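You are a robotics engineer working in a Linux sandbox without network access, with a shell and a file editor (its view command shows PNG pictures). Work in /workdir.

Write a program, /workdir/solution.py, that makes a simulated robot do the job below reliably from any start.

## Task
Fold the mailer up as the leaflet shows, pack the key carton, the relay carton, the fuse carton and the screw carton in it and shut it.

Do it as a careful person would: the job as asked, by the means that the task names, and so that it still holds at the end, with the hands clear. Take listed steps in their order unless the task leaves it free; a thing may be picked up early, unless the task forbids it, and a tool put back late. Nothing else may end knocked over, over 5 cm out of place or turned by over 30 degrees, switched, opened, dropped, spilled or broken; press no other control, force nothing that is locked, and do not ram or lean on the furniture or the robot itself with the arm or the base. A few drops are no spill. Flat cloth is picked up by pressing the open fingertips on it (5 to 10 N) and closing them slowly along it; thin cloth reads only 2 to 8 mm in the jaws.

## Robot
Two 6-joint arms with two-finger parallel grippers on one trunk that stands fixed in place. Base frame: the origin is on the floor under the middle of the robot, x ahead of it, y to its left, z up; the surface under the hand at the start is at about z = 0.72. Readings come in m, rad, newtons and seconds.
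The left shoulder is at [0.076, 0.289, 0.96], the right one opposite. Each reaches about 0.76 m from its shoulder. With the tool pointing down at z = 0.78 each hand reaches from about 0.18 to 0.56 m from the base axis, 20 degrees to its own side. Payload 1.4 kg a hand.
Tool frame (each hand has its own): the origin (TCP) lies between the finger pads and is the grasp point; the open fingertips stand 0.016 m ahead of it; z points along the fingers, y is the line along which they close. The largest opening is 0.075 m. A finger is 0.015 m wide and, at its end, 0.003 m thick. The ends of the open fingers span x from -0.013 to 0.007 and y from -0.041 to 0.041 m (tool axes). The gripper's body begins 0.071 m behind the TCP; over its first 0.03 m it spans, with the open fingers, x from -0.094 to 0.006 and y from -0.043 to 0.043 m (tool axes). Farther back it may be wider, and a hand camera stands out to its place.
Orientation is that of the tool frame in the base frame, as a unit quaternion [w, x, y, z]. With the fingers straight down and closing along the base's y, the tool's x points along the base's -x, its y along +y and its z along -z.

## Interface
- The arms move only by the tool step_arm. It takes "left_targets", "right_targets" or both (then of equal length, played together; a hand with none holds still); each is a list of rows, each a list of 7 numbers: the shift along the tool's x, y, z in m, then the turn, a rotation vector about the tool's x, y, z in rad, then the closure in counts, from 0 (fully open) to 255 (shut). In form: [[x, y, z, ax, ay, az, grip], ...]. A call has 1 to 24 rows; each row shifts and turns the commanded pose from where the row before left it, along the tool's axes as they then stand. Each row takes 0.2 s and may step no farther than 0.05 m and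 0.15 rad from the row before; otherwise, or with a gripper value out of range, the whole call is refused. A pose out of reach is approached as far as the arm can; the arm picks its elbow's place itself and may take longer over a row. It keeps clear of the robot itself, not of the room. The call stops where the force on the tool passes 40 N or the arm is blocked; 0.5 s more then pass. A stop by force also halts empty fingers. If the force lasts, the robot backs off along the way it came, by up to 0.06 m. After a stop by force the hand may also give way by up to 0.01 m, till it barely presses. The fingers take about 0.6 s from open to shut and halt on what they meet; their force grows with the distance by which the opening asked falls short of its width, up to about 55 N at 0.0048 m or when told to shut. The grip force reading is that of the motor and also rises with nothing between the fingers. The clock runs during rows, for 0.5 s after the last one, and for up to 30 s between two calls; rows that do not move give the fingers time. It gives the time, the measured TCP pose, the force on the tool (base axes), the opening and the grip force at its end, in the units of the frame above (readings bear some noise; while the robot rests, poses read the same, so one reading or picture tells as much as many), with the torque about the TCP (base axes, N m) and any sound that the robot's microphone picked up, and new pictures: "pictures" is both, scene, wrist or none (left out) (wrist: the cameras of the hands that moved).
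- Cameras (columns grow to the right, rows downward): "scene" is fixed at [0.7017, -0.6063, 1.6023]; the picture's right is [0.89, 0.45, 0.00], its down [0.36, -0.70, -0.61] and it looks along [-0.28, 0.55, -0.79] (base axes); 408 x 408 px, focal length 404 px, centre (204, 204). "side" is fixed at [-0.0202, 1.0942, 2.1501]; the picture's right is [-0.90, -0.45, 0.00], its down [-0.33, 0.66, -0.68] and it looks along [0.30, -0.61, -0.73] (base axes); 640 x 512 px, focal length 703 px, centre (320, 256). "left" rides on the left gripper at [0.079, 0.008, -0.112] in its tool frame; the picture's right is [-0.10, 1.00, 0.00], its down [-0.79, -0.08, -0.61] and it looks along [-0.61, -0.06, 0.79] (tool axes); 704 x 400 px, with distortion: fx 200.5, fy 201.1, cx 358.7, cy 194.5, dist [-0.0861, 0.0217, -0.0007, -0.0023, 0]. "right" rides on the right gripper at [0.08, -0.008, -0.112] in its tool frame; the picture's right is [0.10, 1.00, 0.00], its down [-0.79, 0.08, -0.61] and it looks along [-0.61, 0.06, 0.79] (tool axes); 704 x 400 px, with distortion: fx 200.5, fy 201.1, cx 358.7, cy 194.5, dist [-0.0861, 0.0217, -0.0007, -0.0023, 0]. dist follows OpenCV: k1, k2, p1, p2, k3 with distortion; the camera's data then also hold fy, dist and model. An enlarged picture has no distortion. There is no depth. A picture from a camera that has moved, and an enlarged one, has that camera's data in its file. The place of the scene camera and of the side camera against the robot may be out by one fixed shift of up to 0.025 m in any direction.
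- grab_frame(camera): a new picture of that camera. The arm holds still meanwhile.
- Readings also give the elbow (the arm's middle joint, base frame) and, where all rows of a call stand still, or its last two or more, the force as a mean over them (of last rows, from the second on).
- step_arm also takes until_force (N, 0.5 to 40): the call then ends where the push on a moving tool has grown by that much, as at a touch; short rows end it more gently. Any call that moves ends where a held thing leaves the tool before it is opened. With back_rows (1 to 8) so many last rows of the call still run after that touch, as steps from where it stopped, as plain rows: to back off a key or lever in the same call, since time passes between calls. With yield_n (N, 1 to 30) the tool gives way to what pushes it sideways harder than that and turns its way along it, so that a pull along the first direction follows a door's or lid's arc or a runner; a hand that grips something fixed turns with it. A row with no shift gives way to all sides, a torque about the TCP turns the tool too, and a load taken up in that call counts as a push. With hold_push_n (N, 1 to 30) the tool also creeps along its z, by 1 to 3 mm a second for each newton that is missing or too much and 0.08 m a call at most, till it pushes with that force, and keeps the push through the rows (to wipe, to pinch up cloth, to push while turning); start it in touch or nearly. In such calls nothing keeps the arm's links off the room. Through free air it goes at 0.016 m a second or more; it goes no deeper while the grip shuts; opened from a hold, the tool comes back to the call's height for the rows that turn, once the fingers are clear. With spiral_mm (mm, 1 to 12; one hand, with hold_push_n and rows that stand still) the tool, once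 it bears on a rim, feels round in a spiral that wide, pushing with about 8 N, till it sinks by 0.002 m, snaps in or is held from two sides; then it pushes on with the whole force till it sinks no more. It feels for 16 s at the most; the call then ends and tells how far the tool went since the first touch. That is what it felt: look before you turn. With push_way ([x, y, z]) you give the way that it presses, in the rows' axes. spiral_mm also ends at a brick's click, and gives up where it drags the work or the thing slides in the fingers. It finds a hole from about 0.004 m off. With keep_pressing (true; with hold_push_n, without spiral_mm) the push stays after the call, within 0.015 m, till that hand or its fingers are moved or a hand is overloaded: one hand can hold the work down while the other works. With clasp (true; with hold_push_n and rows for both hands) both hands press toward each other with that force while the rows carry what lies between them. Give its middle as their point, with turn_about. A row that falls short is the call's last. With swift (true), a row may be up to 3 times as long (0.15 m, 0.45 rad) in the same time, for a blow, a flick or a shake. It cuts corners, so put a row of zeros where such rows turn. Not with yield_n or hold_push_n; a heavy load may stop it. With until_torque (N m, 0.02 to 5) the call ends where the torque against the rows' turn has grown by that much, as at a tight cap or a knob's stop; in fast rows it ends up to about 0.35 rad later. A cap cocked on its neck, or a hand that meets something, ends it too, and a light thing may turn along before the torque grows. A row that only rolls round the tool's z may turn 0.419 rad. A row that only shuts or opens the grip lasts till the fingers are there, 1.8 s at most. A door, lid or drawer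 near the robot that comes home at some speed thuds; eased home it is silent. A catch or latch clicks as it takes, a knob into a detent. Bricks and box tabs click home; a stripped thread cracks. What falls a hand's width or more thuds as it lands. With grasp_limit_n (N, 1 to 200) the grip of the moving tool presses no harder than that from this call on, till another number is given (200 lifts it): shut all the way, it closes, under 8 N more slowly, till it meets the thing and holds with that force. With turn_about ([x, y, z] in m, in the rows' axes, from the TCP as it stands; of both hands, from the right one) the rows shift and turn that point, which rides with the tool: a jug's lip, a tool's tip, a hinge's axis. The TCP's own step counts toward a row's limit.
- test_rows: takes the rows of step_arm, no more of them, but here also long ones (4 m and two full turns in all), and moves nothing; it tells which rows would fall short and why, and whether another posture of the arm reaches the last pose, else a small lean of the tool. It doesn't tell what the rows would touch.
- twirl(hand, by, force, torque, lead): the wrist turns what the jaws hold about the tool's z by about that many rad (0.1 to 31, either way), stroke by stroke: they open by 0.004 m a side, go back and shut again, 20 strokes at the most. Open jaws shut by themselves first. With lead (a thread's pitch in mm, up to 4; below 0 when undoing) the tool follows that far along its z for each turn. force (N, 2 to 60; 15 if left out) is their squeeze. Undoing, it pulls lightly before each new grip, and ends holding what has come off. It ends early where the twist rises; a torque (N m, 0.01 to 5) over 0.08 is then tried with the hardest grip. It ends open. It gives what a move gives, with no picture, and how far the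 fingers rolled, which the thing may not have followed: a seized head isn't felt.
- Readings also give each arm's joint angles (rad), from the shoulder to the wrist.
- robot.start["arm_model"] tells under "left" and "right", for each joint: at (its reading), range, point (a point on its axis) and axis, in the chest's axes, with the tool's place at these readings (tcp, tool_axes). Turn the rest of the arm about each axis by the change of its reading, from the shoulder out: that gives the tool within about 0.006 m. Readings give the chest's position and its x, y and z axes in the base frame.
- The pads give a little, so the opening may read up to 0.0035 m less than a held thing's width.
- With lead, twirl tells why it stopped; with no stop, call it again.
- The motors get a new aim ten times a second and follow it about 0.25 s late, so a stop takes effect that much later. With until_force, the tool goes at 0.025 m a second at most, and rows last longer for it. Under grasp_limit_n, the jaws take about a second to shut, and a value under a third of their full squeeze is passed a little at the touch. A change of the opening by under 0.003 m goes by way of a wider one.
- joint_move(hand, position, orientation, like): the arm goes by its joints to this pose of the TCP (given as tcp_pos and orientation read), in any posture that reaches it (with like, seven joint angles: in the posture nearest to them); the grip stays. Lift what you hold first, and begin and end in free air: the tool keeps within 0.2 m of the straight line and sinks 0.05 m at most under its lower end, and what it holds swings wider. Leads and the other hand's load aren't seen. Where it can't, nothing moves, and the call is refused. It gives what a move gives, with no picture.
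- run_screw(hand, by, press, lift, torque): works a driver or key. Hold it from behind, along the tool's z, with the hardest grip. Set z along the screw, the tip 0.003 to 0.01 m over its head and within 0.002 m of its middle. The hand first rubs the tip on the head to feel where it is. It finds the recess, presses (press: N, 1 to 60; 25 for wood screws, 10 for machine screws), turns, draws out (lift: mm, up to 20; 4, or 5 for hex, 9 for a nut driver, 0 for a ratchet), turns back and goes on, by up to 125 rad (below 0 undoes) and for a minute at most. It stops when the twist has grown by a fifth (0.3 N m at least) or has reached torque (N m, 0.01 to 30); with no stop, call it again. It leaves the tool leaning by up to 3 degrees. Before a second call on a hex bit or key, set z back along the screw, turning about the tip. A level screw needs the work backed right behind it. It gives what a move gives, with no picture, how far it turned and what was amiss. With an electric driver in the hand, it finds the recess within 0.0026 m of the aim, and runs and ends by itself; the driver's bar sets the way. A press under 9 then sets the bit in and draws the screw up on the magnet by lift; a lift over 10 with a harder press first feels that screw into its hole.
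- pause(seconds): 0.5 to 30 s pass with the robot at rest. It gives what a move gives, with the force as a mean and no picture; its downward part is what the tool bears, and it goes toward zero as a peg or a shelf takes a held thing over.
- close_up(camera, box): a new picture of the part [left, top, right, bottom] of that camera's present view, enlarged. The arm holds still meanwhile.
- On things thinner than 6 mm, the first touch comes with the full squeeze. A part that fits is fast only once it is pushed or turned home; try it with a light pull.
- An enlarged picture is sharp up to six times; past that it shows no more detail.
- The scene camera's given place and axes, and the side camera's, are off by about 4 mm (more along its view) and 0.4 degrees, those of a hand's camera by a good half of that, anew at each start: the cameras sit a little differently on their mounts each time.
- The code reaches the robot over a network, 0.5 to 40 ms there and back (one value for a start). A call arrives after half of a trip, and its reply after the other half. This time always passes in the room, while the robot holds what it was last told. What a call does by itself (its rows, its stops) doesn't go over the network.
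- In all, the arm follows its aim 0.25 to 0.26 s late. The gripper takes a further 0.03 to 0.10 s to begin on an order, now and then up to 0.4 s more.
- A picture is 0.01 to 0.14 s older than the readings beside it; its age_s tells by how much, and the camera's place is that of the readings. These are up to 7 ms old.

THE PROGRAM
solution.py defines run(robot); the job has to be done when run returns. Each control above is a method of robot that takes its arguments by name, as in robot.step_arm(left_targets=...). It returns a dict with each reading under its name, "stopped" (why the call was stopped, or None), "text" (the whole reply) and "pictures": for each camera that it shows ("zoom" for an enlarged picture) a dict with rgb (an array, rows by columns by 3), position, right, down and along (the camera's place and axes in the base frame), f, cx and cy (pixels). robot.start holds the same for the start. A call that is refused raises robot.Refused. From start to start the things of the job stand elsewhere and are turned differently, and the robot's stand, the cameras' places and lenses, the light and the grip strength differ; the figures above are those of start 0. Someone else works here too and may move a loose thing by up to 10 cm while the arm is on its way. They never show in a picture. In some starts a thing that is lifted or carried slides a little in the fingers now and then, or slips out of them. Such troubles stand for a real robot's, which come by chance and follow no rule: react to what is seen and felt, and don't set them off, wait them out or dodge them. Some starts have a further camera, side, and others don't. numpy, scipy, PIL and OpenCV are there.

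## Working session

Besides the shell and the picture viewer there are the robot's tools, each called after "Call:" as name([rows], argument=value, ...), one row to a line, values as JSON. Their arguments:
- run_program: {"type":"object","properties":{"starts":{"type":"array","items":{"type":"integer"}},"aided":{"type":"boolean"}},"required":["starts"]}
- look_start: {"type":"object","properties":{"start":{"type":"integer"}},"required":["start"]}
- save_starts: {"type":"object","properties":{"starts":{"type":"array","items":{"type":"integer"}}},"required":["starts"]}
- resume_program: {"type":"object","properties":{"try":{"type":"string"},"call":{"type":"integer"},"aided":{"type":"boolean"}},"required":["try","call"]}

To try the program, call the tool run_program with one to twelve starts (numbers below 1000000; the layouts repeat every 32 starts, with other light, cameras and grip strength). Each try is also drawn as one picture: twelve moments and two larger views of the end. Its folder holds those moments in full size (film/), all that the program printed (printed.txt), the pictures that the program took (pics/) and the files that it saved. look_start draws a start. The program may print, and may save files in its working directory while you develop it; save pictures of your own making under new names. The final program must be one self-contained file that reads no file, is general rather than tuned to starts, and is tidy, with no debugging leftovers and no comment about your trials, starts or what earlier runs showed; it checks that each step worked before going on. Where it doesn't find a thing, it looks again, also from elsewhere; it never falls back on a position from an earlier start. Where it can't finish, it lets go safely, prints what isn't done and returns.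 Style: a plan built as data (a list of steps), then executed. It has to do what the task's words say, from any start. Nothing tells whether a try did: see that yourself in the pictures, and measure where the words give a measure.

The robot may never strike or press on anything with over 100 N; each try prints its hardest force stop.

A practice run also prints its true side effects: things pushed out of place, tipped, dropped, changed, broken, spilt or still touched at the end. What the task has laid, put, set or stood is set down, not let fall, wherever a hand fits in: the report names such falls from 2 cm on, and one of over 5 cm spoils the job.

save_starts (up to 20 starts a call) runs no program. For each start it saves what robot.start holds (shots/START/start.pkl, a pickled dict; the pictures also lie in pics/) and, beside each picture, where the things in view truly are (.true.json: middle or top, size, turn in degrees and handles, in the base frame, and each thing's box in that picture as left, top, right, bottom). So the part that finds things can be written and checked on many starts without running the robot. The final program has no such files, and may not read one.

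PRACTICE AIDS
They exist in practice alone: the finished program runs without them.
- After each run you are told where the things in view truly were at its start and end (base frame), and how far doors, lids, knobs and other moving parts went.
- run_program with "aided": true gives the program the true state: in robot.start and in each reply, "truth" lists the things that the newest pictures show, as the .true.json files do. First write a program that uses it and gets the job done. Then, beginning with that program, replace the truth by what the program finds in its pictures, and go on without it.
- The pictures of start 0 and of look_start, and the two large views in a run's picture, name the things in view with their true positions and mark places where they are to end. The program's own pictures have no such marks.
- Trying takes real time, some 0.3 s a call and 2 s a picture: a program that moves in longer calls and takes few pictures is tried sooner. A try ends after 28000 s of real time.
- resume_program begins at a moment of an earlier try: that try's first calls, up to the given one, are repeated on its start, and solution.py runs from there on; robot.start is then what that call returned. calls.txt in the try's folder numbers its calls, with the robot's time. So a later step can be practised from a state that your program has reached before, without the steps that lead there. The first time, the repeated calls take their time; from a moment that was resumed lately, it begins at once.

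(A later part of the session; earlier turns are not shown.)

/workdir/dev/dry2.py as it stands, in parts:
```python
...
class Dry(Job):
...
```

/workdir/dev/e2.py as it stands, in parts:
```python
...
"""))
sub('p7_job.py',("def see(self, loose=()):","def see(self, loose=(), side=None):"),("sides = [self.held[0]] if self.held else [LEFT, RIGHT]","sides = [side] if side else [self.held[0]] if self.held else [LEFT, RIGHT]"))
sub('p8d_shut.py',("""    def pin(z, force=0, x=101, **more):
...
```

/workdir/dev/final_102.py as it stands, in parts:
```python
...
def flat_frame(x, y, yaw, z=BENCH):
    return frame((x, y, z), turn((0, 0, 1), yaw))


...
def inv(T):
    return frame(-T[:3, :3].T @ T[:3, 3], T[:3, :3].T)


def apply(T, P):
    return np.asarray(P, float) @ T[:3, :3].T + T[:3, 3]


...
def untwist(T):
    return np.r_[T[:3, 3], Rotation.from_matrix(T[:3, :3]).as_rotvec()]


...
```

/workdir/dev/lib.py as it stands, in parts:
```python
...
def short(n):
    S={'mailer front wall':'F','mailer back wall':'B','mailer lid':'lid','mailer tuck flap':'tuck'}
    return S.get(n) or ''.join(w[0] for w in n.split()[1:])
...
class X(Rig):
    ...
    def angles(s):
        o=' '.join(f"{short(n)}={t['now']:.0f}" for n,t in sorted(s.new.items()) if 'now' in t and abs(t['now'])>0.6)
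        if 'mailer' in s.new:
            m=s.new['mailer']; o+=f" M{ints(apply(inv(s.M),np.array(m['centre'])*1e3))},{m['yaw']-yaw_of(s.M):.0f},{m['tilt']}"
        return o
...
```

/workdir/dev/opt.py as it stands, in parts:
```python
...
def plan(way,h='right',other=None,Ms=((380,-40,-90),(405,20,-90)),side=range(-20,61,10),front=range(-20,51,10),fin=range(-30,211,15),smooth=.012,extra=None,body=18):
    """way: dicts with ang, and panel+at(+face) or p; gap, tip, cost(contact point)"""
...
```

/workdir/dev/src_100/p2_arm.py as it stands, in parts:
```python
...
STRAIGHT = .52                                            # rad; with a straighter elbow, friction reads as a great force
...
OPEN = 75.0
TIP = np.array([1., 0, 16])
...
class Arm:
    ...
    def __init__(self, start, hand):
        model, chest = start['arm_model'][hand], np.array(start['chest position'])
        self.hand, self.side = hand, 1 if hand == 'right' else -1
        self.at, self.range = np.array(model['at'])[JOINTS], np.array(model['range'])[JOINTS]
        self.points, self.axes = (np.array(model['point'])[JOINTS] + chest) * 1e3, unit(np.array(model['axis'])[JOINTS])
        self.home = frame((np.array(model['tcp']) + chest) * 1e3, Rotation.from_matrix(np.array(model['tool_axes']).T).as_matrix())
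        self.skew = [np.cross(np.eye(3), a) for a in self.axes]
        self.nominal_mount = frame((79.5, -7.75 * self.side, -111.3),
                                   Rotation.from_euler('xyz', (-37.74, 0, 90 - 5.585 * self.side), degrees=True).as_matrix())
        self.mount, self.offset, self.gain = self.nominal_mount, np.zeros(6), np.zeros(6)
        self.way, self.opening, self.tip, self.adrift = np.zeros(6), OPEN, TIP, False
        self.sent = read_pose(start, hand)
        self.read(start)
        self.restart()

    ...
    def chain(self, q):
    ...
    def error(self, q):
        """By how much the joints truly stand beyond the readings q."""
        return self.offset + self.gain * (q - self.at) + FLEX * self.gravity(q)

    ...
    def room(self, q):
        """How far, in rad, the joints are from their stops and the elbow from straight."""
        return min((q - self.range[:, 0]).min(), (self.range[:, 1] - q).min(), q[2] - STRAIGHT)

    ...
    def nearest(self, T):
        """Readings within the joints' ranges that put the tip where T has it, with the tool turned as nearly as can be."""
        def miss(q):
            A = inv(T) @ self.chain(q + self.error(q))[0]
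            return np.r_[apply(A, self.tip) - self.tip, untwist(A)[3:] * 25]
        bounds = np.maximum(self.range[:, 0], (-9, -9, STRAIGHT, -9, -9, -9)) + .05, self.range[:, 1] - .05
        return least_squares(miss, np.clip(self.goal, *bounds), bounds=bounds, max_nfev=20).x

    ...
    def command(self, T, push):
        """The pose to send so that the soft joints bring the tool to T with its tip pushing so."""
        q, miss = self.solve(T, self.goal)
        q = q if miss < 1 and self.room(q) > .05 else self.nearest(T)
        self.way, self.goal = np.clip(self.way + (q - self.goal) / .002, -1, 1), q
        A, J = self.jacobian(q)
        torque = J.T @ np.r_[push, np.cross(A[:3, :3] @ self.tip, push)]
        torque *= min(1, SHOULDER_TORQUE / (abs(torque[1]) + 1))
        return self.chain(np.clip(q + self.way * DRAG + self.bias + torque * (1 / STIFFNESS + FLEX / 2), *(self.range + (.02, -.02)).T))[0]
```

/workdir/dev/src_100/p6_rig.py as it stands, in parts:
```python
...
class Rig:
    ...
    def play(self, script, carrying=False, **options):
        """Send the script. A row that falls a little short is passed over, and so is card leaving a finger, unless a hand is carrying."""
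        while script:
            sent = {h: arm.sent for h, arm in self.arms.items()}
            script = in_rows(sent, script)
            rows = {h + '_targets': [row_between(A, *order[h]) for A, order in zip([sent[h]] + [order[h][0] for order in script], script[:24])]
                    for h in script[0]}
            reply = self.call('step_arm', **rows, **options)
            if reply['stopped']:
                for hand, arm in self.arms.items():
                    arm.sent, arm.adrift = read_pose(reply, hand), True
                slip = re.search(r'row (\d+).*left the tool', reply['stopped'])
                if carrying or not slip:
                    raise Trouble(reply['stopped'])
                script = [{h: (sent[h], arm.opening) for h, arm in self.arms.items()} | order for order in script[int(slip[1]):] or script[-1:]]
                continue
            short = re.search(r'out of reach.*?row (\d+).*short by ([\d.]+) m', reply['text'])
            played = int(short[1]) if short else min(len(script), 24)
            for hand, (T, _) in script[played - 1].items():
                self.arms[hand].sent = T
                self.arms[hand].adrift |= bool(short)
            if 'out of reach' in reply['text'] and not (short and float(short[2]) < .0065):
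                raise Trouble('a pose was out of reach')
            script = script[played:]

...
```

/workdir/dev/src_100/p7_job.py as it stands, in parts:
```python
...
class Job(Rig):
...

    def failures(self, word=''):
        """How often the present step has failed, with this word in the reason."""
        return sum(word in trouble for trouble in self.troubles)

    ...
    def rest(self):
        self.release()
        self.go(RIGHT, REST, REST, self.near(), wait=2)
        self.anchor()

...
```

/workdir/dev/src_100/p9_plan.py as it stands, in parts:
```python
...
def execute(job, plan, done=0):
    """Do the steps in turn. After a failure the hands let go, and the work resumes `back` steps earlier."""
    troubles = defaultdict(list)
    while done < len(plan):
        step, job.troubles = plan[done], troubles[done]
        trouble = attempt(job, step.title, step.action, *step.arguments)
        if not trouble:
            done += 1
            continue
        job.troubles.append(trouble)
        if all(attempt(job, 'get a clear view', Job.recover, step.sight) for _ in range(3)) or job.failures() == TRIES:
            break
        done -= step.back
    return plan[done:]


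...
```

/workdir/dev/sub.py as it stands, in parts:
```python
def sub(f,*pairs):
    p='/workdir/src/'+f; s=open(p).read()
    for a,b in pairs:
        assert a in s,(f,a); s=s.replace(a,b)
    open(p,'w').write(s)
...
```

Call:
resume_program(try="102_start280", call=210)

```text
start 280: the program ran to its end; ended at 434 s after 1 calls; force stops 0; side effects: kit box is still touched; kit box right side is still touched; kit box right inner is still touched; picture: runs/104_start280/film.png
truly, at the start (base frame, m): mailer middle [0.31, 0.035, 0.721], turned -117.0 degrees; key carton middle [0.337, 0.386, 0.728], turned -5.0 degrees; mailer inside top [0.313, 0.033, 0.723], turned -117.0 degrees; relay carton middle [0.296, 0.287, 0.73], turned 67.0 degrees; fuse carton middle [0.255, -0.37, 0.728], turned 136.0 degrees; screw carton middle [0.275, -0.276, 0.728], turned -2.0 degrees; mailer left front ear middle [0.286, 0.19, 0.721], turned to -0.0 degrees (shut 90.0, open 0.0); mailer left outer wall middle [0.371, 0.155, 0.721], turned to 0.0 degrees (shut 90.0, open 0.0); mailer right back ear middle [0.333, -0.12, 0.721], turned to 0.0 degrees (shut 90.0, open 0.0); mailer left wall top middle [0.387, 0.186, 0.721], turned to 0.0 degrees (shut 90.0, open 0.0); mailer front wall middle [0.227, 0.077, 0.721], turned to 0.0 degrees (shut 90.0, open 0.0); mailer right outer wall middle [0.248, -0.085, 0.721], turned to 0.0 degrees (shut 90.0, open 0.0); mailer right wall top middle [0.232, -0.116, 0.721], turned to 0.0 degrees (shut 90.0, open 0.0); mailer left inner wall middle [0.403, 0.217, 0.721], turned to 0.0 degrees (shut 90.0, open 0.0); mailer right inner wall middle [0.217, -0.147, 0.721], turned to 0.0 degrees (shut 90.0,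 open 0.0); mailer right lid wing middle [0.422, -0.152, 0.721], turned to 0.0 degrees (shut 90.0, open 0.0)
truly, at the end (base frame, m): mailer middle [0.383, -0.06, 0.721], turned -90.0 degrees; key carton middle [0.337, 0.386, 0.728], turned -5.0 degrees; mailer inside top [0.387, -0.06, 0.723], turned -90.0 degrees; relay carton middle [0.439, 0.326, 0.73], turned 42.0 degrees; fuse carton middle [0.255, -0.37, 0.728], turned 136.0 degrees; screw carton middle [0.309, -0.446, 0.728], turned -90.0 degrees; mailer right inner wall middle [0.382, -0.156, 0.756], turned to 109.2 degrees (shut 90.0, open 0.0); mailer right outer wall middle [0.382, -0.163, 0.753], turned to 89.9 degrees (shut 90.0, open 0.0); mailer right front ear middle [0.347, -0.16, 0.753], turned to 89.6 degrees (shut 90.0, open 0.0); mailer left front ear middle [0.347, 0.04, 0.753], turned to 90.7 degrees (shut 90.0, open 0.0); mailer right wall top middle [0.382, -0.16, 0.786], turned to 70.9 degrees (shut 90.0, open 0.0); mailer right back ear middle [0.418, -0.16, 0.753], turned to 89.6 degrees (shut 90.0, open 0.0); mailer left outer wall middle [0.383, 0.07, 0.739], turned to 33.9 degrees (shut 90.0, open 0.0); mailer front wall middle [0.319, -0.059, 0.753], turned to 86.6 degrees (shut 90.0, open 0.0); mailer left back ear middle [0.418, 0.042, 0.753], turned to 87.3 degrees (shut 90.0, open 0.0); mailer left wall top middle [0.383, 0.099, 0.759], turned to 1.2 degrees (shut 90.0, open 0.0)
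truly, parts that move: mailer left front ear turns from 90 (shut) to 0 (open) degrees: -0 at the start, -72.4 to 172 on the way, 90.7 at the end; mailer left outer wall turns from 90 (shut) to 0 (open) degrees: 0 at the start, -2.3 to 74.7 on the way, 33.9 at the end; mailer right back ear turns from 90 (shut) to 0 (open) degrees: 0 at the start, -64.2 to 172 on the way, 89.6 at the end; mailer left wall top turns from 90 (shut) to 0 (open) degrees: 0 at the start, -0.8 to 7.4 on the way, 1.2 at the end; mailer front wall turns from 90 (shut) to 0 (open) degrees: 0 at the start, 0 to 159.9 on the way, 86.6 at the end; mailer right outer wall turns from 90 (shut) to 0 (open) degrees: 0 at the start, -0.8 to 90.4 on the way, 89.9 at the end; mailer right wall top turns from 90 (shut) to 0 (open) degrees: 0 at the start, -0.7 to 99.2 on the way, 70.9 at the end; mailer left inner wall turns from 90 (shut) to 0 (open) degrees: 0 at the start, 0 to 6.6 on the way, 1.3 at the end
t: 433.8
left_tcp_pos: [0.3431, 0.0114, 0.7378]
left_orientation: [0.141, -0.037, 0.989, 0.007]
left_force: [-1.1, -0.7, 26.3]
left_torque: [-0.02, 0.08, 0.0]
left_finger_gap: 0.0
left_grasp_force: 43.8
left_joint angles: [0.803, 0.757, 0.0, 1.787, 0.415, 1.789, 0.857]
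left_elbow: [0.2007, 0.1565, 1.1525]
right_tcp_pos: [0.3582, -0.1562, 0.7553]
right_orientation: [0.225, -0.018, 0.974, -0.002]
right_force: [3.2, 2.3, 12.1]
right_torque: [-0.06, -0.18, -0.07]
right_finger_gap: 0.0092
right_grasp_force: 15.4
right_joint angles: [0.499, 0.431, 0.0, 2.349, -0.044, 1.778, 0.421]
right_elbow: [0.1732, -0.2388, 1.1999]
right hand out of reach, approached as far as the arm can: row 2 (row 2: the arm would meet the robot's body; short by 0.008 m and 0.035 rad)
right joints allow a turn about the tool's z of: [1.745, -2.618]
chest position: [-0.0003, 0.0001, 0.9601]
chest axes: [[1.0, 0.0, 0.0004], [0.0, 1.0, -0.0001], [-0.0004, 0.0001, 1.0]]
```

Call:
resume_program(try="102_start286", call=188)

```text
start 286: the program ran to its end; ended at 326 s after 1 calls; force stops 2, the hardest at 40 N; side effects: none; picture: runs/105_start286/film.png
truly, at the start (base frame, m): mailer middle [0.455, -0.141, 0.721], turned 12.0 degrees; key carton middle [0.44, 0.34, 0.728], turned 25.0 degrees; mailer inside top [0.454, -0.137, 0.723], turned 12.0 degrees; relay carton middle [0.248, 0.287, 0.73], turned -4.0 degrees; fuse carton middle [0.397, -0.369, 0.728], turned -143.0 degrees; screw carton middle [0.254, -0.314, 0.728], turned -155.0 degrees; mailer left front ear middle [0.348, -0.256, 0.721], turned to -0.0 degrees (shut 90.0, open 0.0); mailer left lid wing middle [0.304, 0.017, 0.721], turned to 0.0 degrees (shut 90.0, open 0.0); mailer front wall middle [0.473, -0.232, 0.721], turned to 0.0 degrees (shut 90.0, open 0.0); mailer tuck flap middle [0.4, 0.126, 0.721], turned to -0.0 degrees (shut 90.0, open 0.0); mailer lid middle [0.417, 0.04, 0.721], turned to -0.0 degrees (shut 90.0, open 0.0); mailer left outer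 wall middle [0.322, -0.168, 0.721], turned to 0.0 degrees (shut 90.0, open 0.0); mailer left wall top middle [0.288, -0.175, 0.721], turned to 0.0 degrees (shut 90.0, open 0.0); mailer left back ear middle [0.311, -0.077, 0.721], turned to 0.0 degrees (shut 90.0, open 0.0); mailer back wall middle [0.436, -0.05, 0.721], turned to -0.0 degrees (shut 90.0, open 0.0); mailer left inner wall middle [0.255, -0.182, 0.721], turned to 0.0 degrees (shut 90.0, open 0.0)
truly, at the end (base frame, m): mailer middle [0.418, -0.083, 0.721], turned -87.0 degrees; key carton middle [0.44, 0.34, 0.728], turned 25.0 degrees; mailer inside top [0.422, -0.083, 0.723], turned -87.0 degrees; relay carton middle [0.248, 0.287, 0.73], turned -4.0 degrees; fuse carton middle [0.306, -0.432, 0.728], turned -90.0 degrees; screw carton middle [0.275, -0.508, 0.728], turned 180.0 degrees; mailer left inner wall middle [0.408, 0.121, 0.722], turned to 0.2 degrees (shut 90.0, open 0.0); mailer left wall top middle [0.41, 0.087, 0.722], turned to 0.2 degrees (shut 90.0, open 0.0); mailer left outer wall middle [0.411, 0.052, 0.722], turned to 0.0 degrees (shut 90.0, open 0.0); mailer left front ear middle [0.332, 0.035, 0.751], turned to -37.7 degrees (shut 90.0, open 0.0); mailer right back ear middle [0.512, -0.206, 0.737], turned to 0.6 degrees (shut 90.0, open 0.0); mailer right lid wing middle [0.589, -0.189, 0.789], turned to 14.2 degrees (shut 90.0, open 0.0); mailer left back ear middle [0.499, 0.049, 0.737], turned to 0.2 degrees (shut 90.0, open 0.0); mailer right inner wall middle [0.428, -0.287, 0.722], turned to 0.6 degrees (shut 90.0, open 0.0); mailer right wall top middle [0.427, -0.252, 0.722], turned to 0.5 degrees (shut 90.0, open 0.0); mailer right outer wall middle [0.425, -0.218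, 0.722], turned to 0.1 degrees (shut 90.0, open 0.0)
truly, parts that move: mailer left front ear turns from 90 (shut) to 0 (open) degrees: -0 at the start, -75.5 to 0.1 on the way, -37.7 at the end; mailer left lid wing turns from 90 (shut) to 0 (open) degrees: 0 at the start, 0 to 1.3 on the way, 1.1 at the end; mailer front wall turns from 90 (shut) to 0 (open) degrees: 0 at the start, -0.5 to 160.6 on the way, 86.7 at the end; mailer tuck flap turns from 90 (shut) to 0 (open) degrees: -0 at the start, -0 to 1.1 on the way, 0.9 at the end; mailer lid turns from 90 (shut) to 0 (open) degrees: -0 at the start, -0.1 to 7.4 on the way, 7.4 at the end; mailer left outer wall turns from 90 (shut) to 0 (open) degrees: 0 at the start, -0.1 to 0.6 on the way, 0 at the end; mailer left wall top turns from 90 (shut) to 0 (open) degrees: 0 at the start, 0 to 0.2 on the way, 0.2 at the end; mailer left back ear turns from 90 (shut) to 0 (open) degrees: 0 at the start, 0 to 0.7 on the way, 0.2 at the end
t: 326.2
left_tcp_pos: [0.3864, 0.1047, 0.7603]
left_orientation: [0.004, -0.057, 0.966, -0.252]
left_force: [0.1, 0.3, -0.7]
left_torque: [-0.01, -0.03, 0.0]
left_finger_gap: 0.0
left_grasp_force: 40.6
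left_joint angles: [0.291, 0.71, 0.0, 1.915, 0.319, 1.098, 0.459]
left_elbow: [0.2446, 0.2429, 1.1618]
right_tcp_pos: [0.5961, -0.2887, 0.7653]
right_orientation: [0.109, 0.137, 0.849, 0.499]
right_force: [4.0, -1.4, -1.5]
right_torque: [0.04, -0.01, 0.02]
right_finger_gap: 0.0138
right_grasp_force: 0.1
right_joint angles: [-0.26, 1.48, 0.0, 0.588, 0.864, 0.511, 0.182]
right_elbow: [0.3307, -0.3749, 0.9825]
left joints allow a turn about the tool's z of: [2.618, -1.571]
right joints allow a turn about the tool's z of: [1.92, -2.269]
chest position: [-0.0001, 0.0001, 0.9602]
chest axes: [[1.0, 0.0, 0.0], [0.0, 1.0, 0.0], [0.0, 0.0, 1.0]]
stops so far: 2, the hardest at 40 N
stopped in row 8 (right hand): the force on the tool passed its limit at 40 N (the readings are from after the stop); the commanded pose is now the measured one
```

```bash
cd /workdir/dev; cp -r ../src src_102; python3 - <<'E'
from sub import *
sub('p2_arm.py',
('''        self.way, self.opening, self.tip, self.adrift = np.zeros(6), OPEN, TIP, False
''','''        self.way, self.opening, self.tip, self.adrift, self.least_bend = np.zeros(6), OPEN, TIP, False, STRAIGHT
'''),
('(-9, -9, STRAIGHT, -9, -9, -9)','(-9, -9, self.least_bend, -9, -9, -9)'),
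('q = q if miss < 1 and self.room(q) > .05 else self.nearest(T)','q = q if miss < 1 and min(self.room(q), q[2] - self.least_bend) > .05 else self.nearest(T)'))
sub('p6_rig.py',('float(short[2]) < .0065','float(short[2]) < .0125'))
sub('p7_job.py',
('''    def failures(self, word=''):
''','''    def begin(self, troubles):
        """Take up a step that has failed for these reasons before. After each stop by force the elbows stay more bent."""
        self.troubles = troubles
        for arm in self.arms.values():
            arm.least_bend = STRAIGHT + .1 * self.failures('force')

    def failures(self, word=''):
'''))
sub('p9_plan.py',('''        step, job.troubles = plan[done], troubles[done]
''','''        step = plan[done]
        job.begin(troubles[done])
'''))
E
cat > /tmp/b1.py <<'E'
import sys; sys.path.insert(0,'/workdir/dev')
from dry2 import *
for nf in (0,1,2,4):
    j=Dry(30); j.place=flat_frame(410,-83,-87); j.angles['front']=88; j.begin(['the force on the tool']*nf); j.rest(); o=f'{nf}'
    for f in (start_back,fold_back):
        W=[]; a=j.arms['right']; g=a.command
        def c(T,push,g=g):
            r=g(T,push); A=inv(T)@a.chain(a.goal+a.error(a.goal))[0]; W.append((a.goal[2],np.degrees(np.linalg.norm(untwist(A)[3:])),np.linalg.norm(apply(A,a.tip)-a.tip))); return r
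        a.command=c; import lib; sb=lib.see_back; lib.see_back=lambda job:None
        f(j); a.command=g; W=np.array(W); o+=f' | {f.__name__} elbow {W[:,0].min():.2f} tilt {W[:,1].max():.1f} tip {W[:,2].max():.2f}'
    print(o)
E
python3 /tmp/b1.py; cd ..; python3 dev/build.py; cp solution.py dev/final_106.py; diff dev/final_102.py solution.py | grep -c '^>'; python3 -c "
import importlib.util as u
s=u.spec_from_file_location('s','solution.py');m=u.module_from_spec(s);s.loader.exec_module(m);print(len(m.PLAN))"; rm -rf __pycache__
```

```text
0 | start_back elbow 0.57 tilt 3.5 tip 0.13 | fold_back elbow 0.57 tilt 3.1 tip 0.11
1 | start_back elbow 0.67 tilt 4.4 tip 0.16 | fold_back elbow 0.67 tilt 4.0 tip 0.14
2 | start_back elbow 0.77 tilt 5.6 tip 0.20 | fold_back elbow 0.77 tilt 5.2 tip 0.19
4 | start_back elbow 0.97 tilt 8.7 tip 0.32 | fold_back elbow 0.97 tilt 8.3 tip 0.31
12
32
```

Call:
run_program(starts=[289,290,292,294,296,298,302,307,309,315,318,312])

```text
start 289: the program ran to its end; ended at 955 s after 536 calls; force stops 0; side effects: none; picture: runs/106_start289/film.png
truly, at the start (base frame, m): mailer middle [0.371, -0.068, 0.721], turned 26.0 degrees; key carton middle [0.3, 0.309, 0.728], turned -125.0 degrees; mailer inside top [0.37, -0.064, 0.723], turned 26.0 degrees; relay carton middle [0.448, 0.264, 0.73], turned 140.0 degrees; fuse carton middle [0.485, -0.236, 0.728], turned 113.0 degrees; screw carton middle [0.416, -0.372, 0.728], turned 98.0 degrees; mailer left front ear middle [0.296, -0.206, 0.721], turned to -0.0 degrees (shut 90.0, open 0.0); mailer front wall middle [0.412, -0.152, 0.721], turned to 0.0 degrees (shut 90.0, open 0.0); mailer lid middle [0.292, 0.098, 0.721], turned to -0.0 degrees (shut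 90.0, open 0.0); mailer left outer wall middle [0.25, -0.126, 0.721], turned to 0.0 degrees (shut 90.0, open 0.0); mailer left lid wing middle [0.187, 0.049, 0.721], turned to 0.0 degrees (shut 90.0, open 0.0); mailer back wall middle [0.331, 0.016, 0.721], turned to -0.0 degrees (shut 90.0, open 0.0); mailer left wall top middle [0.218, -0.142, 0.721], turned to 0.0 degrees (shut 90.0, open 0.0); mailer tuck flap middle [0.254, 0.177, 0.721], turned to -0.0 degrees (shut 90.0, open 0.0); mailer left back ear middle [0.217, -0.04, 0.721], turned to 0.0 degrees (shut 90.0, open 0.0); mailer left inner wall middle [0.187, -0.156, 0.721], turned to 0.0 degrees (shut 90.0, open 0.0)
truly, at the end (base frame, m): mailer middle [0.394, -0.007, 0.721], turned -89.0 degrees; key carton middle [0.433, -0.005, 0.731], turned 93.0 degrees; relay carton middle [0.383, 0.035, 0.733], turned -89.0 degrees; fuse carton middle [0.385, -0.02, 0.731], turned 0.0 degrees; screw carton middle [0.383, -0.065, 0.731], turned -178.0 degrees; mailer left wall top middle [0.392, 0.093, 0.784], turned to 91.9 degrees (shut 90.0, open 0.0); mailer right wall top middle [0.395, -0.108, 0.784], turned to 91.8 degrees (shut 90.0, open 0.0); mailer right front ear middle [0.361, -0.108, 0.752], turned to 89.5 degrees (shut 90.0, open 0.0); mailer left front ear middle [0.358, 0.092, 0.752], turned to 89.5 degrees (shut 90.0, open 0.0); mailer left outer wall middle [0.392, 0.096, 0.753], turned to 89.6 degrees (shut 90.0, open 0.0); mailer right outer wall middle [0.395, -0.111, 0.753], turned to 89.6 degrees (shut 90.0, open 0.0); mailer left inner wall middle [0.392, 0.089, 0.753], turned to 87.4 degrees (shut 90.0, open 0.0); mailer right inner wall middle [0.395, -0.104, 0.753], turned to 87.5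 degrees (shut 90.0, open 0.0); mailer right lid wing middle [0.395, -0.097, 0.759], turned to 95.1 degrees (shut 90.0, open 0.0); mailer left back ear middle [0.426, 0.093, 0.751], turned to 89.6 degrees (shut 90.0, open 0.0); mailer right back ear middle [0.429, -0.107, 0.751], turned to 89.6 degrees (shut 90.0, open 0.0)
truly, parts that move: mailer left front ear turns from 90 (shut) to 0 (open) degrees: -0 at the start, -74.5 to 172 on the way, 89.5 at the end; mailer front wall turns from 90 (shut) to 0 (open) degrees: 0 at the start, 0 to 160.4 on the way, 89.1 at the end; mailer lid turns from 90 (shut) to 0 (open) degrees: -0 at the start, -12.1 to 91 on the way, 91 at the end; mailer left outer wall turns from 90 (shut) to 0 (open) degrees: 0 at the start, -1.3 to 90.7 on the way, 89.6 at the end; mailer left lid wing turns from 90 (shut) to 0 (open) degrees: 0 at the start, 0 to 172 on the way, 103.2 at the end; mailer back wall turns from 90 (shut) to 0 (open) degrees: -0 at the start, -0.1 to 160.3 on the way, 90.2 at the end; mailer left wall top turns from 90 (shut) to 0 (open) degrees: 0 at the start, -0.8 to 98.4 on the way, 91.9 at the end; mailer tuck flap turns from 90 (shut) to 0 (open) degrees: -0 at the start, -0.2 to 124.2 on the way, 88.6 at the end
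Could not clear the way of the relay carton: stopped in row 15 (left hand): the held thing left the tool; the commanded pose is now the measured one
The mailer is folded, packed and shut.

start 290: the program ran to its end; ended at 878 s after 482 calls; force stops 0; side effects: none; picture: runs/106_start290/film.png
truly, at the start (base frame, m): mailer middle [0.378, 0.018, 0.721], turned -111.0 degrees; key carton middle [0.356, 0.396, 0.728], turned 75.0 degrees; mailer inside top [0.382, 0.017, 0.723], turned -111.0 degrees; relay carton middle [0.433, 0.379, 0.73], turned -93.0 degrees; fuse carton middle [0.554, -0.282, 0.728], turned -125.0 degrees; screw carton middle [0.263, -0.3, 0.728], turned 67.0 degrees; mailer left inner wall middle [0.453, 0.208, 0.721], turned to 0.0 degrees (shut 90.0, open 0.0); mailer left wall top middle [0.44, 0.177, 0.721], turned to 0.0 degrees (shut 90.0, open 0.0); mailer left front ear middle [0.339, 0.171, 0.721], turned to -0.0 degrees (shut 90.0, open 0.0); mailer left outer wall middle [0.427, 0.144, 0.721], turned to 0.0 degrees (shut 90.0, open 0.0); mailer right front ear middle [0.246, -0.067, 0.721], turned to -0.0 degrees (shut 90.0, open 0.0); mailer right outer wall middle [0.328, -0.107, 0.721], turned to 0.0 degrees (shut 90.0, open 0.0); mailer right wall top middle [0.316, -0.14, 0.721], turned to 0.0 degrees (shut 90.0, open 0.0); mailer left back ear middle [0.51, 0.103, 0.721], turned to 0.0 degrees (shut 90.0, open 0.0); mailer right inner wall middle [0.303, -0.172, 0.721], turned to 0.0 degrees (shut 90.0, open 0.0); mailer front wall middle [0.291, 0.052, 0.721], turned to 0.0 degrees (shut 90.0, open 0.0)
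truly, at the end (base frame, m): mailer middle [0.383, -0.004, 0.721], turned -89.0 degrees; key carton middle [0.423, 0.002, 0.731], turned -90.0 degrees; mailer inside top [0.387, -0.003, 0.723], turned -89.0 degrees; relay carton middle [0.373, 0.044, 0.733], turned 91.0 degrees; fuse carton middle [0.372, -0.012, 0.731], turned 0.0 degrees; screw carton middle [0.374, -0.057, 0.731], turned 0.0 degrees; mailer left wall top middle [0.382, 0.097, 0.784], turned to 92.7 degrees (shut 90.0, open 0.0); mailer right wall top middle [0.385, -0.104, 0.784], turned to 92.5 degrees (shut 90.0, open 0.0); mailer left front ear middle [0.347, 0.096, 0.752], turned to 89.6 degrees (shut 90.0, open 0.0); mailer left outer wall middle [0.382, 0.1, 0.753], turned to 89.6 degrees (shut 90.0, open 0.0); mailer right front ear middle [0.35, -0.104, 0.752], turned to 89.5 degrees (shut 90.0, open 0.0); mailer right outer wall middle [0.385, -0.107, 0.753], turned to 89.6 degrees (shut 90.0, open 0.0); mailer left inner wall middle [0.382, 0.093, 0.753], turned to 86.6 degrees (shut 90.0, open 0.0); mailer right inner wall middle [0.385, -0.1, 0.753], turned to 86.8 degrees (shut 90.0, open 0.0); mailer left lid wing middle [0.382, 0.083, 0.759], turned to 103.2 degrees (shut 90.0, open 0.0); mailer right lid wing middle [0.385, -0.093, 0.759], turned to 95.5 degrees (shut 90.0, open 0.0)
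truly, parts that move: mailer left inner wall turns from 90 (shut) to 0 (open) degrees: 0 at the start, 0 to 109.6 on the way, 86.6 at the end; mailer left wall top turns from 90 (shut) to 0 (open) degrees: 0 at the start, -0.9 to 98.3 on the way, 92.7 at the end; mailer left front ear turns from 90 (shut) to 0 (open) degrees: -0 at the start, -74.3 to 172 on the way, 89.6 at the end; mailer left outer wall turns from 90 (shut) to 0 (open) degrees: 0 at the start, -1.8 to 90.4 on the way, 89.6 at the end; mailer right front ear turns from 90 (shut) to 0 (open) degrees: -0 at the start, -74.3 to 172 on the way, 89.5 at the end; mailer right outer wall turns from 90 (shut) to 0 (open) degrees: 0 at the start, -1 to 90.4 on the way, 89.6 at the end; mailer right wall top turns from 90 (shut) to 0 (open) degrees: 0 at the start, -0.7 to 99.2 on the way, 92.5 at the end; mailer left back ear turns from 90 (shut) to 0 (open) degrees: 0 at the start, -41.4 to 172 on the way, 89.8 at the end
The mailer is folded, packed and shut.

start 292: the program ran to its end; ended at 849 s after 466 calls; force stops 0; side effects: none; picture: runs/106_start292/film.png
truly, at the start (base frame, m): mailer middle [0.416, -0.079, 0.721], turned -95.0 degrees; key carton middle [0.417, 0.318, 0.728], turned -143.0 degrees; mailer inside top [0.42, -0.079, 0.723], turned -95.0 degrees; relay carton middle [0.53, 0.238, 0.73], turned -26.0 degrees; fuse carton middle [0.547, -0.324, 0.728], turned 35.0 degrees; screw carton middle [0.354, -0.48, 0.728], turned -142.0 degrees; mailer left front ear middle [0.335, 0.056, 0.721], turned to -0.0 degrees (shut 90.0, open 0.0); mailer right front ear middle [0.314, -0.198, 0.721], turned to -0.0 degrees (shut 90.0, open 0.0); mailer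 front wall middle [0.323, -0.071, 0.721], turned to 0.0 degrees (shut 90.0, open 0.0); mailer left outer wall middle [0.427, 0.056, 0.721], turned to 0.0 degrees (shut 90.0, open 0.0); mailer left wall top middle [0.43, 0.091, 0.721], turned to 0.0 degrees (shut 90.0, open 0.0); mailer right outer wall middle [0.405, -0.213, 0.721], turned to 0.0 degrees (shut 90.0, open 0.0); mailer left inner wall middle [0.433, 0.125, 0.721], turned to 0.0 degrees (shut 90.0, open 0.0); mailer right wall top middle [0.402, -0.248, 0.721], turned to 0.0 degrees (shut 90.0, open 0.0); mailer right inner wall middle [0.399, -0.282, 0.721], turned to 0.0 degrees (shut 90.0, open 0.0); mailer right back ear middle [0.497, -0.213, 0.721], turned to 0.0 degrees (shut 90.0, open 0.0)
truly, at the end (base frame, m): mailer middle [0.38, -0.025, 0.721], turned -94.0 degrees; key carton middle [0.417, -0.053, 0.731], turned 87.0 degrees; mailer inside top [0.384, -0.025, 0.723], turned -94.0 degrees; relay carton middle [0.373, 0.019, 0.733], turned 86.0 degrees; screw carton middle [0.368, -0.075, 0.731], turned -5.0 degrees; mailer left wall top middle [0.387, 0.075, 0.784], turned to 92.1 degrees (shut 90.0, open 0.0); mailer right wall top middle [0.373, -0.125, 0.784], turned to 91.5 degrees (shut 90.0, open 0.0); mailer left front ear middle [0.351, 0.077, 0.754], turned to 89.5 degrees (shut 90.0, open 0.0); mailer left outer wall middle [0.388, 0.078, 0.753], turned to 89.6 degrees (shut 90.0, open 0.0); mailer right front ear middle [0.337, -0.122, 0.754], turned to 89.5 degrees (shut 90.0, open 0.0); mailer left inner wall middle [0.387, 0.071, 0.753], turned to 87.2 degrees (shut 90.0, open 0.0); mailer right outer wall middle [0.373, -0.128, 0.753], turned to 89.6 degrees (shut 90.0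, open 0.0); mailer left lid wing middle [0.387, 0.061, 0.759], turned to 103.3 degrees (shut 90.0, open 0.0); mailer right inner wall middle [0.374, -0.121, 0.753], turned to 87.9 degrees (shut 90.0, open 0.0); mailer right lid wing middle [0.374, -0.115, 0.759], turned to 95.2 degrees (shut 90.0, open 0.0); mailer left back ear middle [0.421, 0.073, 0.751], turned to 89.6 degrees (shut 90.0, open 0.0)
truly, parts that move: mailer left front ear turns from 90 (shut) to 0 (open) degrees: -0 at the start, -76.8 to 172 on the way, 89.5 at the end; mailer right front ear turns from 90 (shut) to 0 (open) degrees: -0 at the start, -76.8 to 172 on the way, 89.5 at the end; mailer front wall turns from 90 (shut) to 0 (open) degrees: 0 at the start, 0 to 160.9 on the way, 85.7 at the end; mailer left outer wall turns from 90 (shut) to 0 (open) degrees: 0 at the start, -1.2 to 90.6 on the way, 89.6 at the end; mailer left wall top turns from 90 (shut) to 0 (open) degrees: 0 at the start, -0.8 to 99.2 on the way, 92.1 at the end; mailer right outer wall turns from 90 (shut) to 0 (open) degrees: 0 at the start, -1.2 to 90.4 on the way, 89.6 at the end; mailer left inner wall turns from 90 (shut) to 0 (open) degrees: 0 at the start, 0 to 111.3 on the way, 87.2 at the end; mailer right wall top turns from 90 (shut) to 0 (open) degrees: 0 at the start, -0.8 to 99.5 on the way, 91.5 at the end
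The mailer is folded, packed and shut.

start 294: the program ran to its end; ended at 867 s after 484 calls; force stops 0; side effects: none; picture: runs/106_start294/film.png
truly, at the start (base frame, m): mailer middle [0.478, 0.012, 0.721], turned -132.0 degrees; key carton middle [0.561, 0.252, 0.728], turned 180.0 degrees; mailer inside top [0.481, 0.009, 0.723], turned -132.0 degrees; relay carton middle [0.445, 0.27, 0.73], turned 63.0 degrees; fuse carton middle [0.384, -0.325, 0.728], turned -68.0 degrees; screw carton middle [0.448, -0.25, 0.728], turned -49.0 degrees; mailer right inner wall middle [0.343, -0.141, 0.721], turned to 0.0 degrees (shut 90.0, open 0.0); mailer right wall top middle [0.365, -0.116, 0.721], turned to 0.0 degrees (shut 90.0, open 0.0); mailer right outer wall middle [0.388, -0.089, 0.721], turned to 0.0 degrees (shut 90.0, open 0.0); mailer right back ear middle [0.462, -0.145, 0.721], turned to 0.0 degrees (shut 90.0, open 0.0); mailer right front ear middle [0.325, -0.023, 0.721], turned to -0.0 degrees (shut 90.0, open 0.0); mailer right lid wing middle [0.54, -0.198, 0.721], turned to 0.0 degrees (shut 90.0, open 0.0); mailer back wall middle [0.548, -0.05, 0.721], turned to -0.0 degrees (shut 90.0, open 0.0); mailer front wall middle [0.409, 0.073, 0.721], turned to 0.0 degrees (shut 90.0, open 0.0); mailer lid middle [0.616, -0.111, 0.721], turned to -0.0 degrees (shut 90.0, open 0.0); display circuit board middle [0.413, 0.619, 0.738], turned -91.0 degrees
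truly, at the end (base frame, m): mailer middle [0.399, -0.008, 0.721], turned -90.0 degrees; key carton middle [0.435, -0.005, 0.731], turned 90.0 degrees; mailer inside top [0.403, -0.008, 0.723], turned -90.0 degrees; relay carton middle [0.385, 0.04, 0.733], turned -91.0 degrees; fuse carton middle [0.389, -0.016, 0.731], turned 0.0 degrees; screw carton middle [0.386, -0.061, 0.731], turned 178.0 degrees; mailer left wall top middle [0.4, 0.092, 0.784], turned to 91.9 degrees (shut 90.0, open 0.0); mailer right wall top middle [0.398, -0.108, 0.784], turned to 92.1 degrees (shut 90.0, open 0.0); mailer left front ear middle [0.366, 0.093, 0.752], turned to 89.5 degrees (shut 90.0, open 0.0); mailer left outer wall middle [0.4, 0.096, 0.753], turned to 89.6 degrees (shut 90.0, open 0.0); mailer right outer wall middle [0.398, -0.111, 0.753], turned to 89.6 degrees (shut 90.0, open 0.0); mailer right front ear middle [0.364, -0.108, 0.752], turned to 89.5 degrees (shut 90.0, open 0.0); mailer left inner wall middle [0.4, 0.088, 0.753], turned to 87.4 degrees (shut 90.0, open 0.0); mailer right inner wall middle [0.398, -0.104, 0.753], turned to 87.3 degrees (shut 90.0, open 0.0); mailer right lid wing middle [0.399, -0.098, 0.759], turned to 94.8 degrees (shut 90.0, open 0.0); mailer left lid wing middle [0.4, 0.079, 0.759], turned to 103.3 degrees (shut 90.0, open 0.0)
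truly, parts that move: mailer right inner wall turns from 90 (shut) to 0 (open) degrees: 0 at the start, 0 to 111.2 on the way, 87.3 at the end; mailer right wall top turns from 90 (shut) to 0 (open) degrees: 0 at the start, -0.8 to 99.1 on the way, 92.1 at the end; mailer right outer wall turns from 90 (shut) to 0 (open) degrees: 0 at the start, -0.9 to 90.5 on the way, 89.6 at the end; mailer right back ear turns from 90 (shut) to 0 (open) degrees: 0 at the start, -74.3 to 172 on the way, 89.6 at the end; mailer right front ear turns from 90 (shut) to 0 (open) degrees: -0 at the start, -75.1 to 172 on the way, 89.5 at the end; mailer right lid wing turns from 90 (shut) to 0 (open) degrees: 0 at the start, -18.2 to 172 on the way, 94.8 at the end; mailer back wall turns from 90 (shut) to 0 (open) degrees: -0 at the start, -0.1 to 161.5 on the way, 91.2 at the end; mailer front wall turns from 90 (shut) to 0 (open) degrees: 0 at the start, 0 to 160.5 on the way, 89.1 at the end
The mailer is folded, packed and shut.

start 296: the program ran to its end; ended at 916 s after 503 calls; force stops 1, the hardest at 40 N; side effects: none; picture: runs/106_start296/film.png
truly, at the start (base frame, m): mailer middle [0.404, -0.093, 0.721], turned -116.0 degrees; key carton middle [0.381, 0.209, 0.728], turned -159.0 degrees; mailer inside top [0.408, -0.095, 0.723], turned -116.0 degrees; relay carton middle [0.285, 0.107, 0.73], turned -124.0 degrees; fuse carton middle [0.358, -0.458, 0.728], turned 35.0 degrees; screw carton middle [0.452, -0.43, 0.728], turned 23.0 degrees; mailer right wall top middle [0.33, -0.246, 0.721], turned to 0.0 degrees (shut 90.0, open 0.0); mailer right outer wall middle [0.345, -0.215, 0.721], turned to 0.0 degrees (shut 90.0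, open 0.0); mailer right inner wall middle [0.315, -0.277, 0.721], turned to 0.0 degrees (shut 90.0, open 0.0); mailer right front ear middle [0.266, -0.168, 0.721], turned to -0.0 degrees (shut 90.0, open 0.0); mailer right back ear middle [0.431, -0.248, 0.721], turned to 0.0 degrees (shut 90.0, open 0.0); mailer front wall middle [0.321, -0.053, 0.721], turned to 0.0 degrees (shut 90.0, open 0.0); mailer left front ear middle [0.377, 0.061, 0.721], turned to -0.0 degrees (shut 90.0, open 0.0); mailer back wall middle [0.488, -0.134, 0.721], turned to -0.0 degrees (shut 90.0, open 0.0); mailer right lid wing middle [0.52, -0.278, 0.721], turned to 0.0 degrees (shut 90.0, open 0.0); mailer left outer wall middle [0.463, 0.028, 0.721], turned to 0.0 degrees (shut 90.0, open 0.0)
truly, at the end (base frame, m): mailer middle [0.384, -0.013, 0.721], turned -88.0 degrees; key carton middle [0.424, -0.011, 0.731], turned 93.0 degrees; mailer inside top [0.388, -0.013, 0.723], turned -88.0 degrees; relay carton middle [0.369, 0.032, 0.733], turned 109.0 degrees; fuse carton middle [0.371, -0.021, 0.731], turned 0.0 degrees; screw carton middle [0.37, -0.065, 0.731], turned 2.0 degrees; mailer left wall top middle [0.381, 0.087, 0.784], turned to 91.5 degrees (shut 90.0, open 0.0); mailer right wall top middle [0.387, -0.113, 0.784], turned to 92.0 degrees (shut 90.0, open 0.0); mailer left outer wall middle [0.381, 0.091, 0.753], turned to 89.6 degrees (shut 90.0, open 0.0); mailer left front ear middle [0.347, 0.086, 0.752], turned to 89.5 degrees (shut 90.0, open 0.0); mailer right front ear middle [0.352, -0.114, 0.752], turned to 89.5 degrees (shut 90.0, open 0.0); mailer right outer wall middle [0.387, -0.116, 0.753], turned to 89.6 degrees (shut 90.0, open 0.0); mailer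 left inner wall middle [0.382, 0.084, 0.753], turned to 87.8 degrees (shut 90.0, open 0.0); mailer left lid wing middle [0.382, 0.074, 0.759], turned to 103.2 degrees (shut 90.0, open 0.0); mailer right inner wall middle [0.387, -0.109, 0.753], turned to 87.4 degrees (shut 90.0, open 0.0); mailer right lid wing middle [0.387, -0.103, 0.759], turned to 94.7 degrees (shut 90.0, open 0.0)
truly, parts that move: mailer right wall top turns from 90 (shut) to 0 (open) degrees: 0 at the start, -0.8 to 98.2 on the way, 92 at the end; mailer right outer wall turns from 90 (shut) to 0 (open) degrees: 0 at the start, -1.2 to 90.5 on the way, 89.6 at the end; mailer right inner wall turns from 90 (shut) to 0 (open) degrees: 0 at the start, -0.3 to 110.6 on the way, 87.4 at the end; mailer right front ear turns from 90 (shut) to 0 (open) degrees: -0 at the start, -70.8 to 172 on the way, 89.5 at the end; mailer right back ear turns from 90 (shut) to 0 (open) degrees: 0 at the start, -72 to 172 on the way, 89.6 at the end; mailer front wall turns from 90 (shut) to 0 (open) degrees: 0 at the start, 0 to 159.5 on the way, 89.1 at the end; mailer left front ear turns from 90 (shut) to 0 (open) degrees: -0 at the start, -70.8 to 171.9 on the way, 89.5 at the end; mailer back wall turns from 90 (shut) to 0 (open) degrees: -0 at the start, -0.1 to 160.7 on the way, 91.2 at the end
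Could not fold the front wall up: stopped in row 2 (right hand): the force on the tool passed its limit at 40 N (the readings are from after the stop); the commanded pose is now the measured one
The mailer is folded, packed and shut.

start 298: the program ran to its end; ended at 873 s after 475 calls; force stops 0; side effects: none; picture: runs/106_start298/film.png
truly, at the start (base frame, m): mailer middle [0.415, -0.019, 0.721], turned -94.0 degrees; key carton middle [0.373, 0.353, 0.728], turned -39.0 degrees; mailer inside top [0.419, -0.019, 0.723], turned -94.0 degrees; relay carton middle [0.602, 0.263, 0.73], turned -55.0 degrees; fuse carton middle [0.545, -0.371, 0.728], turned -46.0 degrees; screw carton middle [0.38, -0.424, 0.728], turned -112.0 degrees; display circuit board middle [0.363, 0.619, 0.738], turned -91.0 degrees; hold-down bar middle [0.48, 0.508, 0.735], turned -90.0 degrees; display circuit board middle [0.441, 0.619, 0.738], turned -89.0 degrees; hold-down bar middle [0.48, 0.463, 0.735], turned -90.0 degrees; mailer right front ear middle [0.315, -0.14, 0.721], turned to -0.0 degrees (shut 90.0, open 0.0); display circuit board middle [0.519, 0.619, 0.738], turned -91.0 degrees; foam parts rest middle [0.49, 0.618, 0.727], turned -90.0 degrees; mailer right wall top middle [0.404, -0.189, 0.721], turned to 0.0 degrees (shut 90.0, open 0.0); mailer right outer wall middle [0.406, -0.154, 0.721], turned to 0.0 degrees (shut 90.0, open 0.0); mailer right inner wall middle [0.402, -0.223, 0.721], turned to 0.0 degrees (shut 90.0, open 0.0)
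truly, at the end (base frame, m): mailer middle [0.399, -0.004, 0.721], turned -89.0 degrees; key carton middle [0.437, -0.006, 0.731], turned -87.0 degrees; mailer inside top [0.403, -0.004, 0.723], turned -89.0 degrees; relay carton middle [0.385, 0.038, 0.733], turned 91.0 degrees; fuse carton middle [0.387, -0.016, 0.731], turned -179.0 degrees; mailer left wall top middle [0.398, 0.096, 0.784], turned to 93.1 degrees (shut 90.0, open 0.0); mailer right wall top middle [0.401, -0.104, 0.784], turned to 91.9 degrees (shut 90.0, open 0.0); mailer left outer wall middle [0.398, 0.099, 0.753], turned to 89.6 degrees (shut 90.0, open 0.0); mailer left front ear middle [0.363, 0.095, 0.752], turned to 89.5 degrees (shut 90.0, open 0.0); mailer right front ear middle [0.366, -0.105, 0.752], turned to 89.5 degrees (shut 90.0, open 0.0); mailer right outer wall middle [0.401, -0.108, 0.753], turned to 89.6 degrees (shut 90.0, open 0.0); mailer left inner wall middle [0.398, 0.092, 0.753], turned to 86.3 degrees (shut 90.0, open 0.0); mailer left lid wing middle [0.398, 0.082, 0.759], turned to 103.3 degrees (shut 90.0, open 0.0); mailer right inner wall middle [0.401, -0.101, 0.753], turned to 87.4 degrees (shut 90.0, open 0.0); mailer right lid wing middle [0.401, -0.094, 0.759], turned to 95.1 degrees (shut 90.0, open 0.0); mailer left back ear middle [0.431, 0.096, 0.751], turned to 89.6 degrees (shut 90.0, open 0.0)
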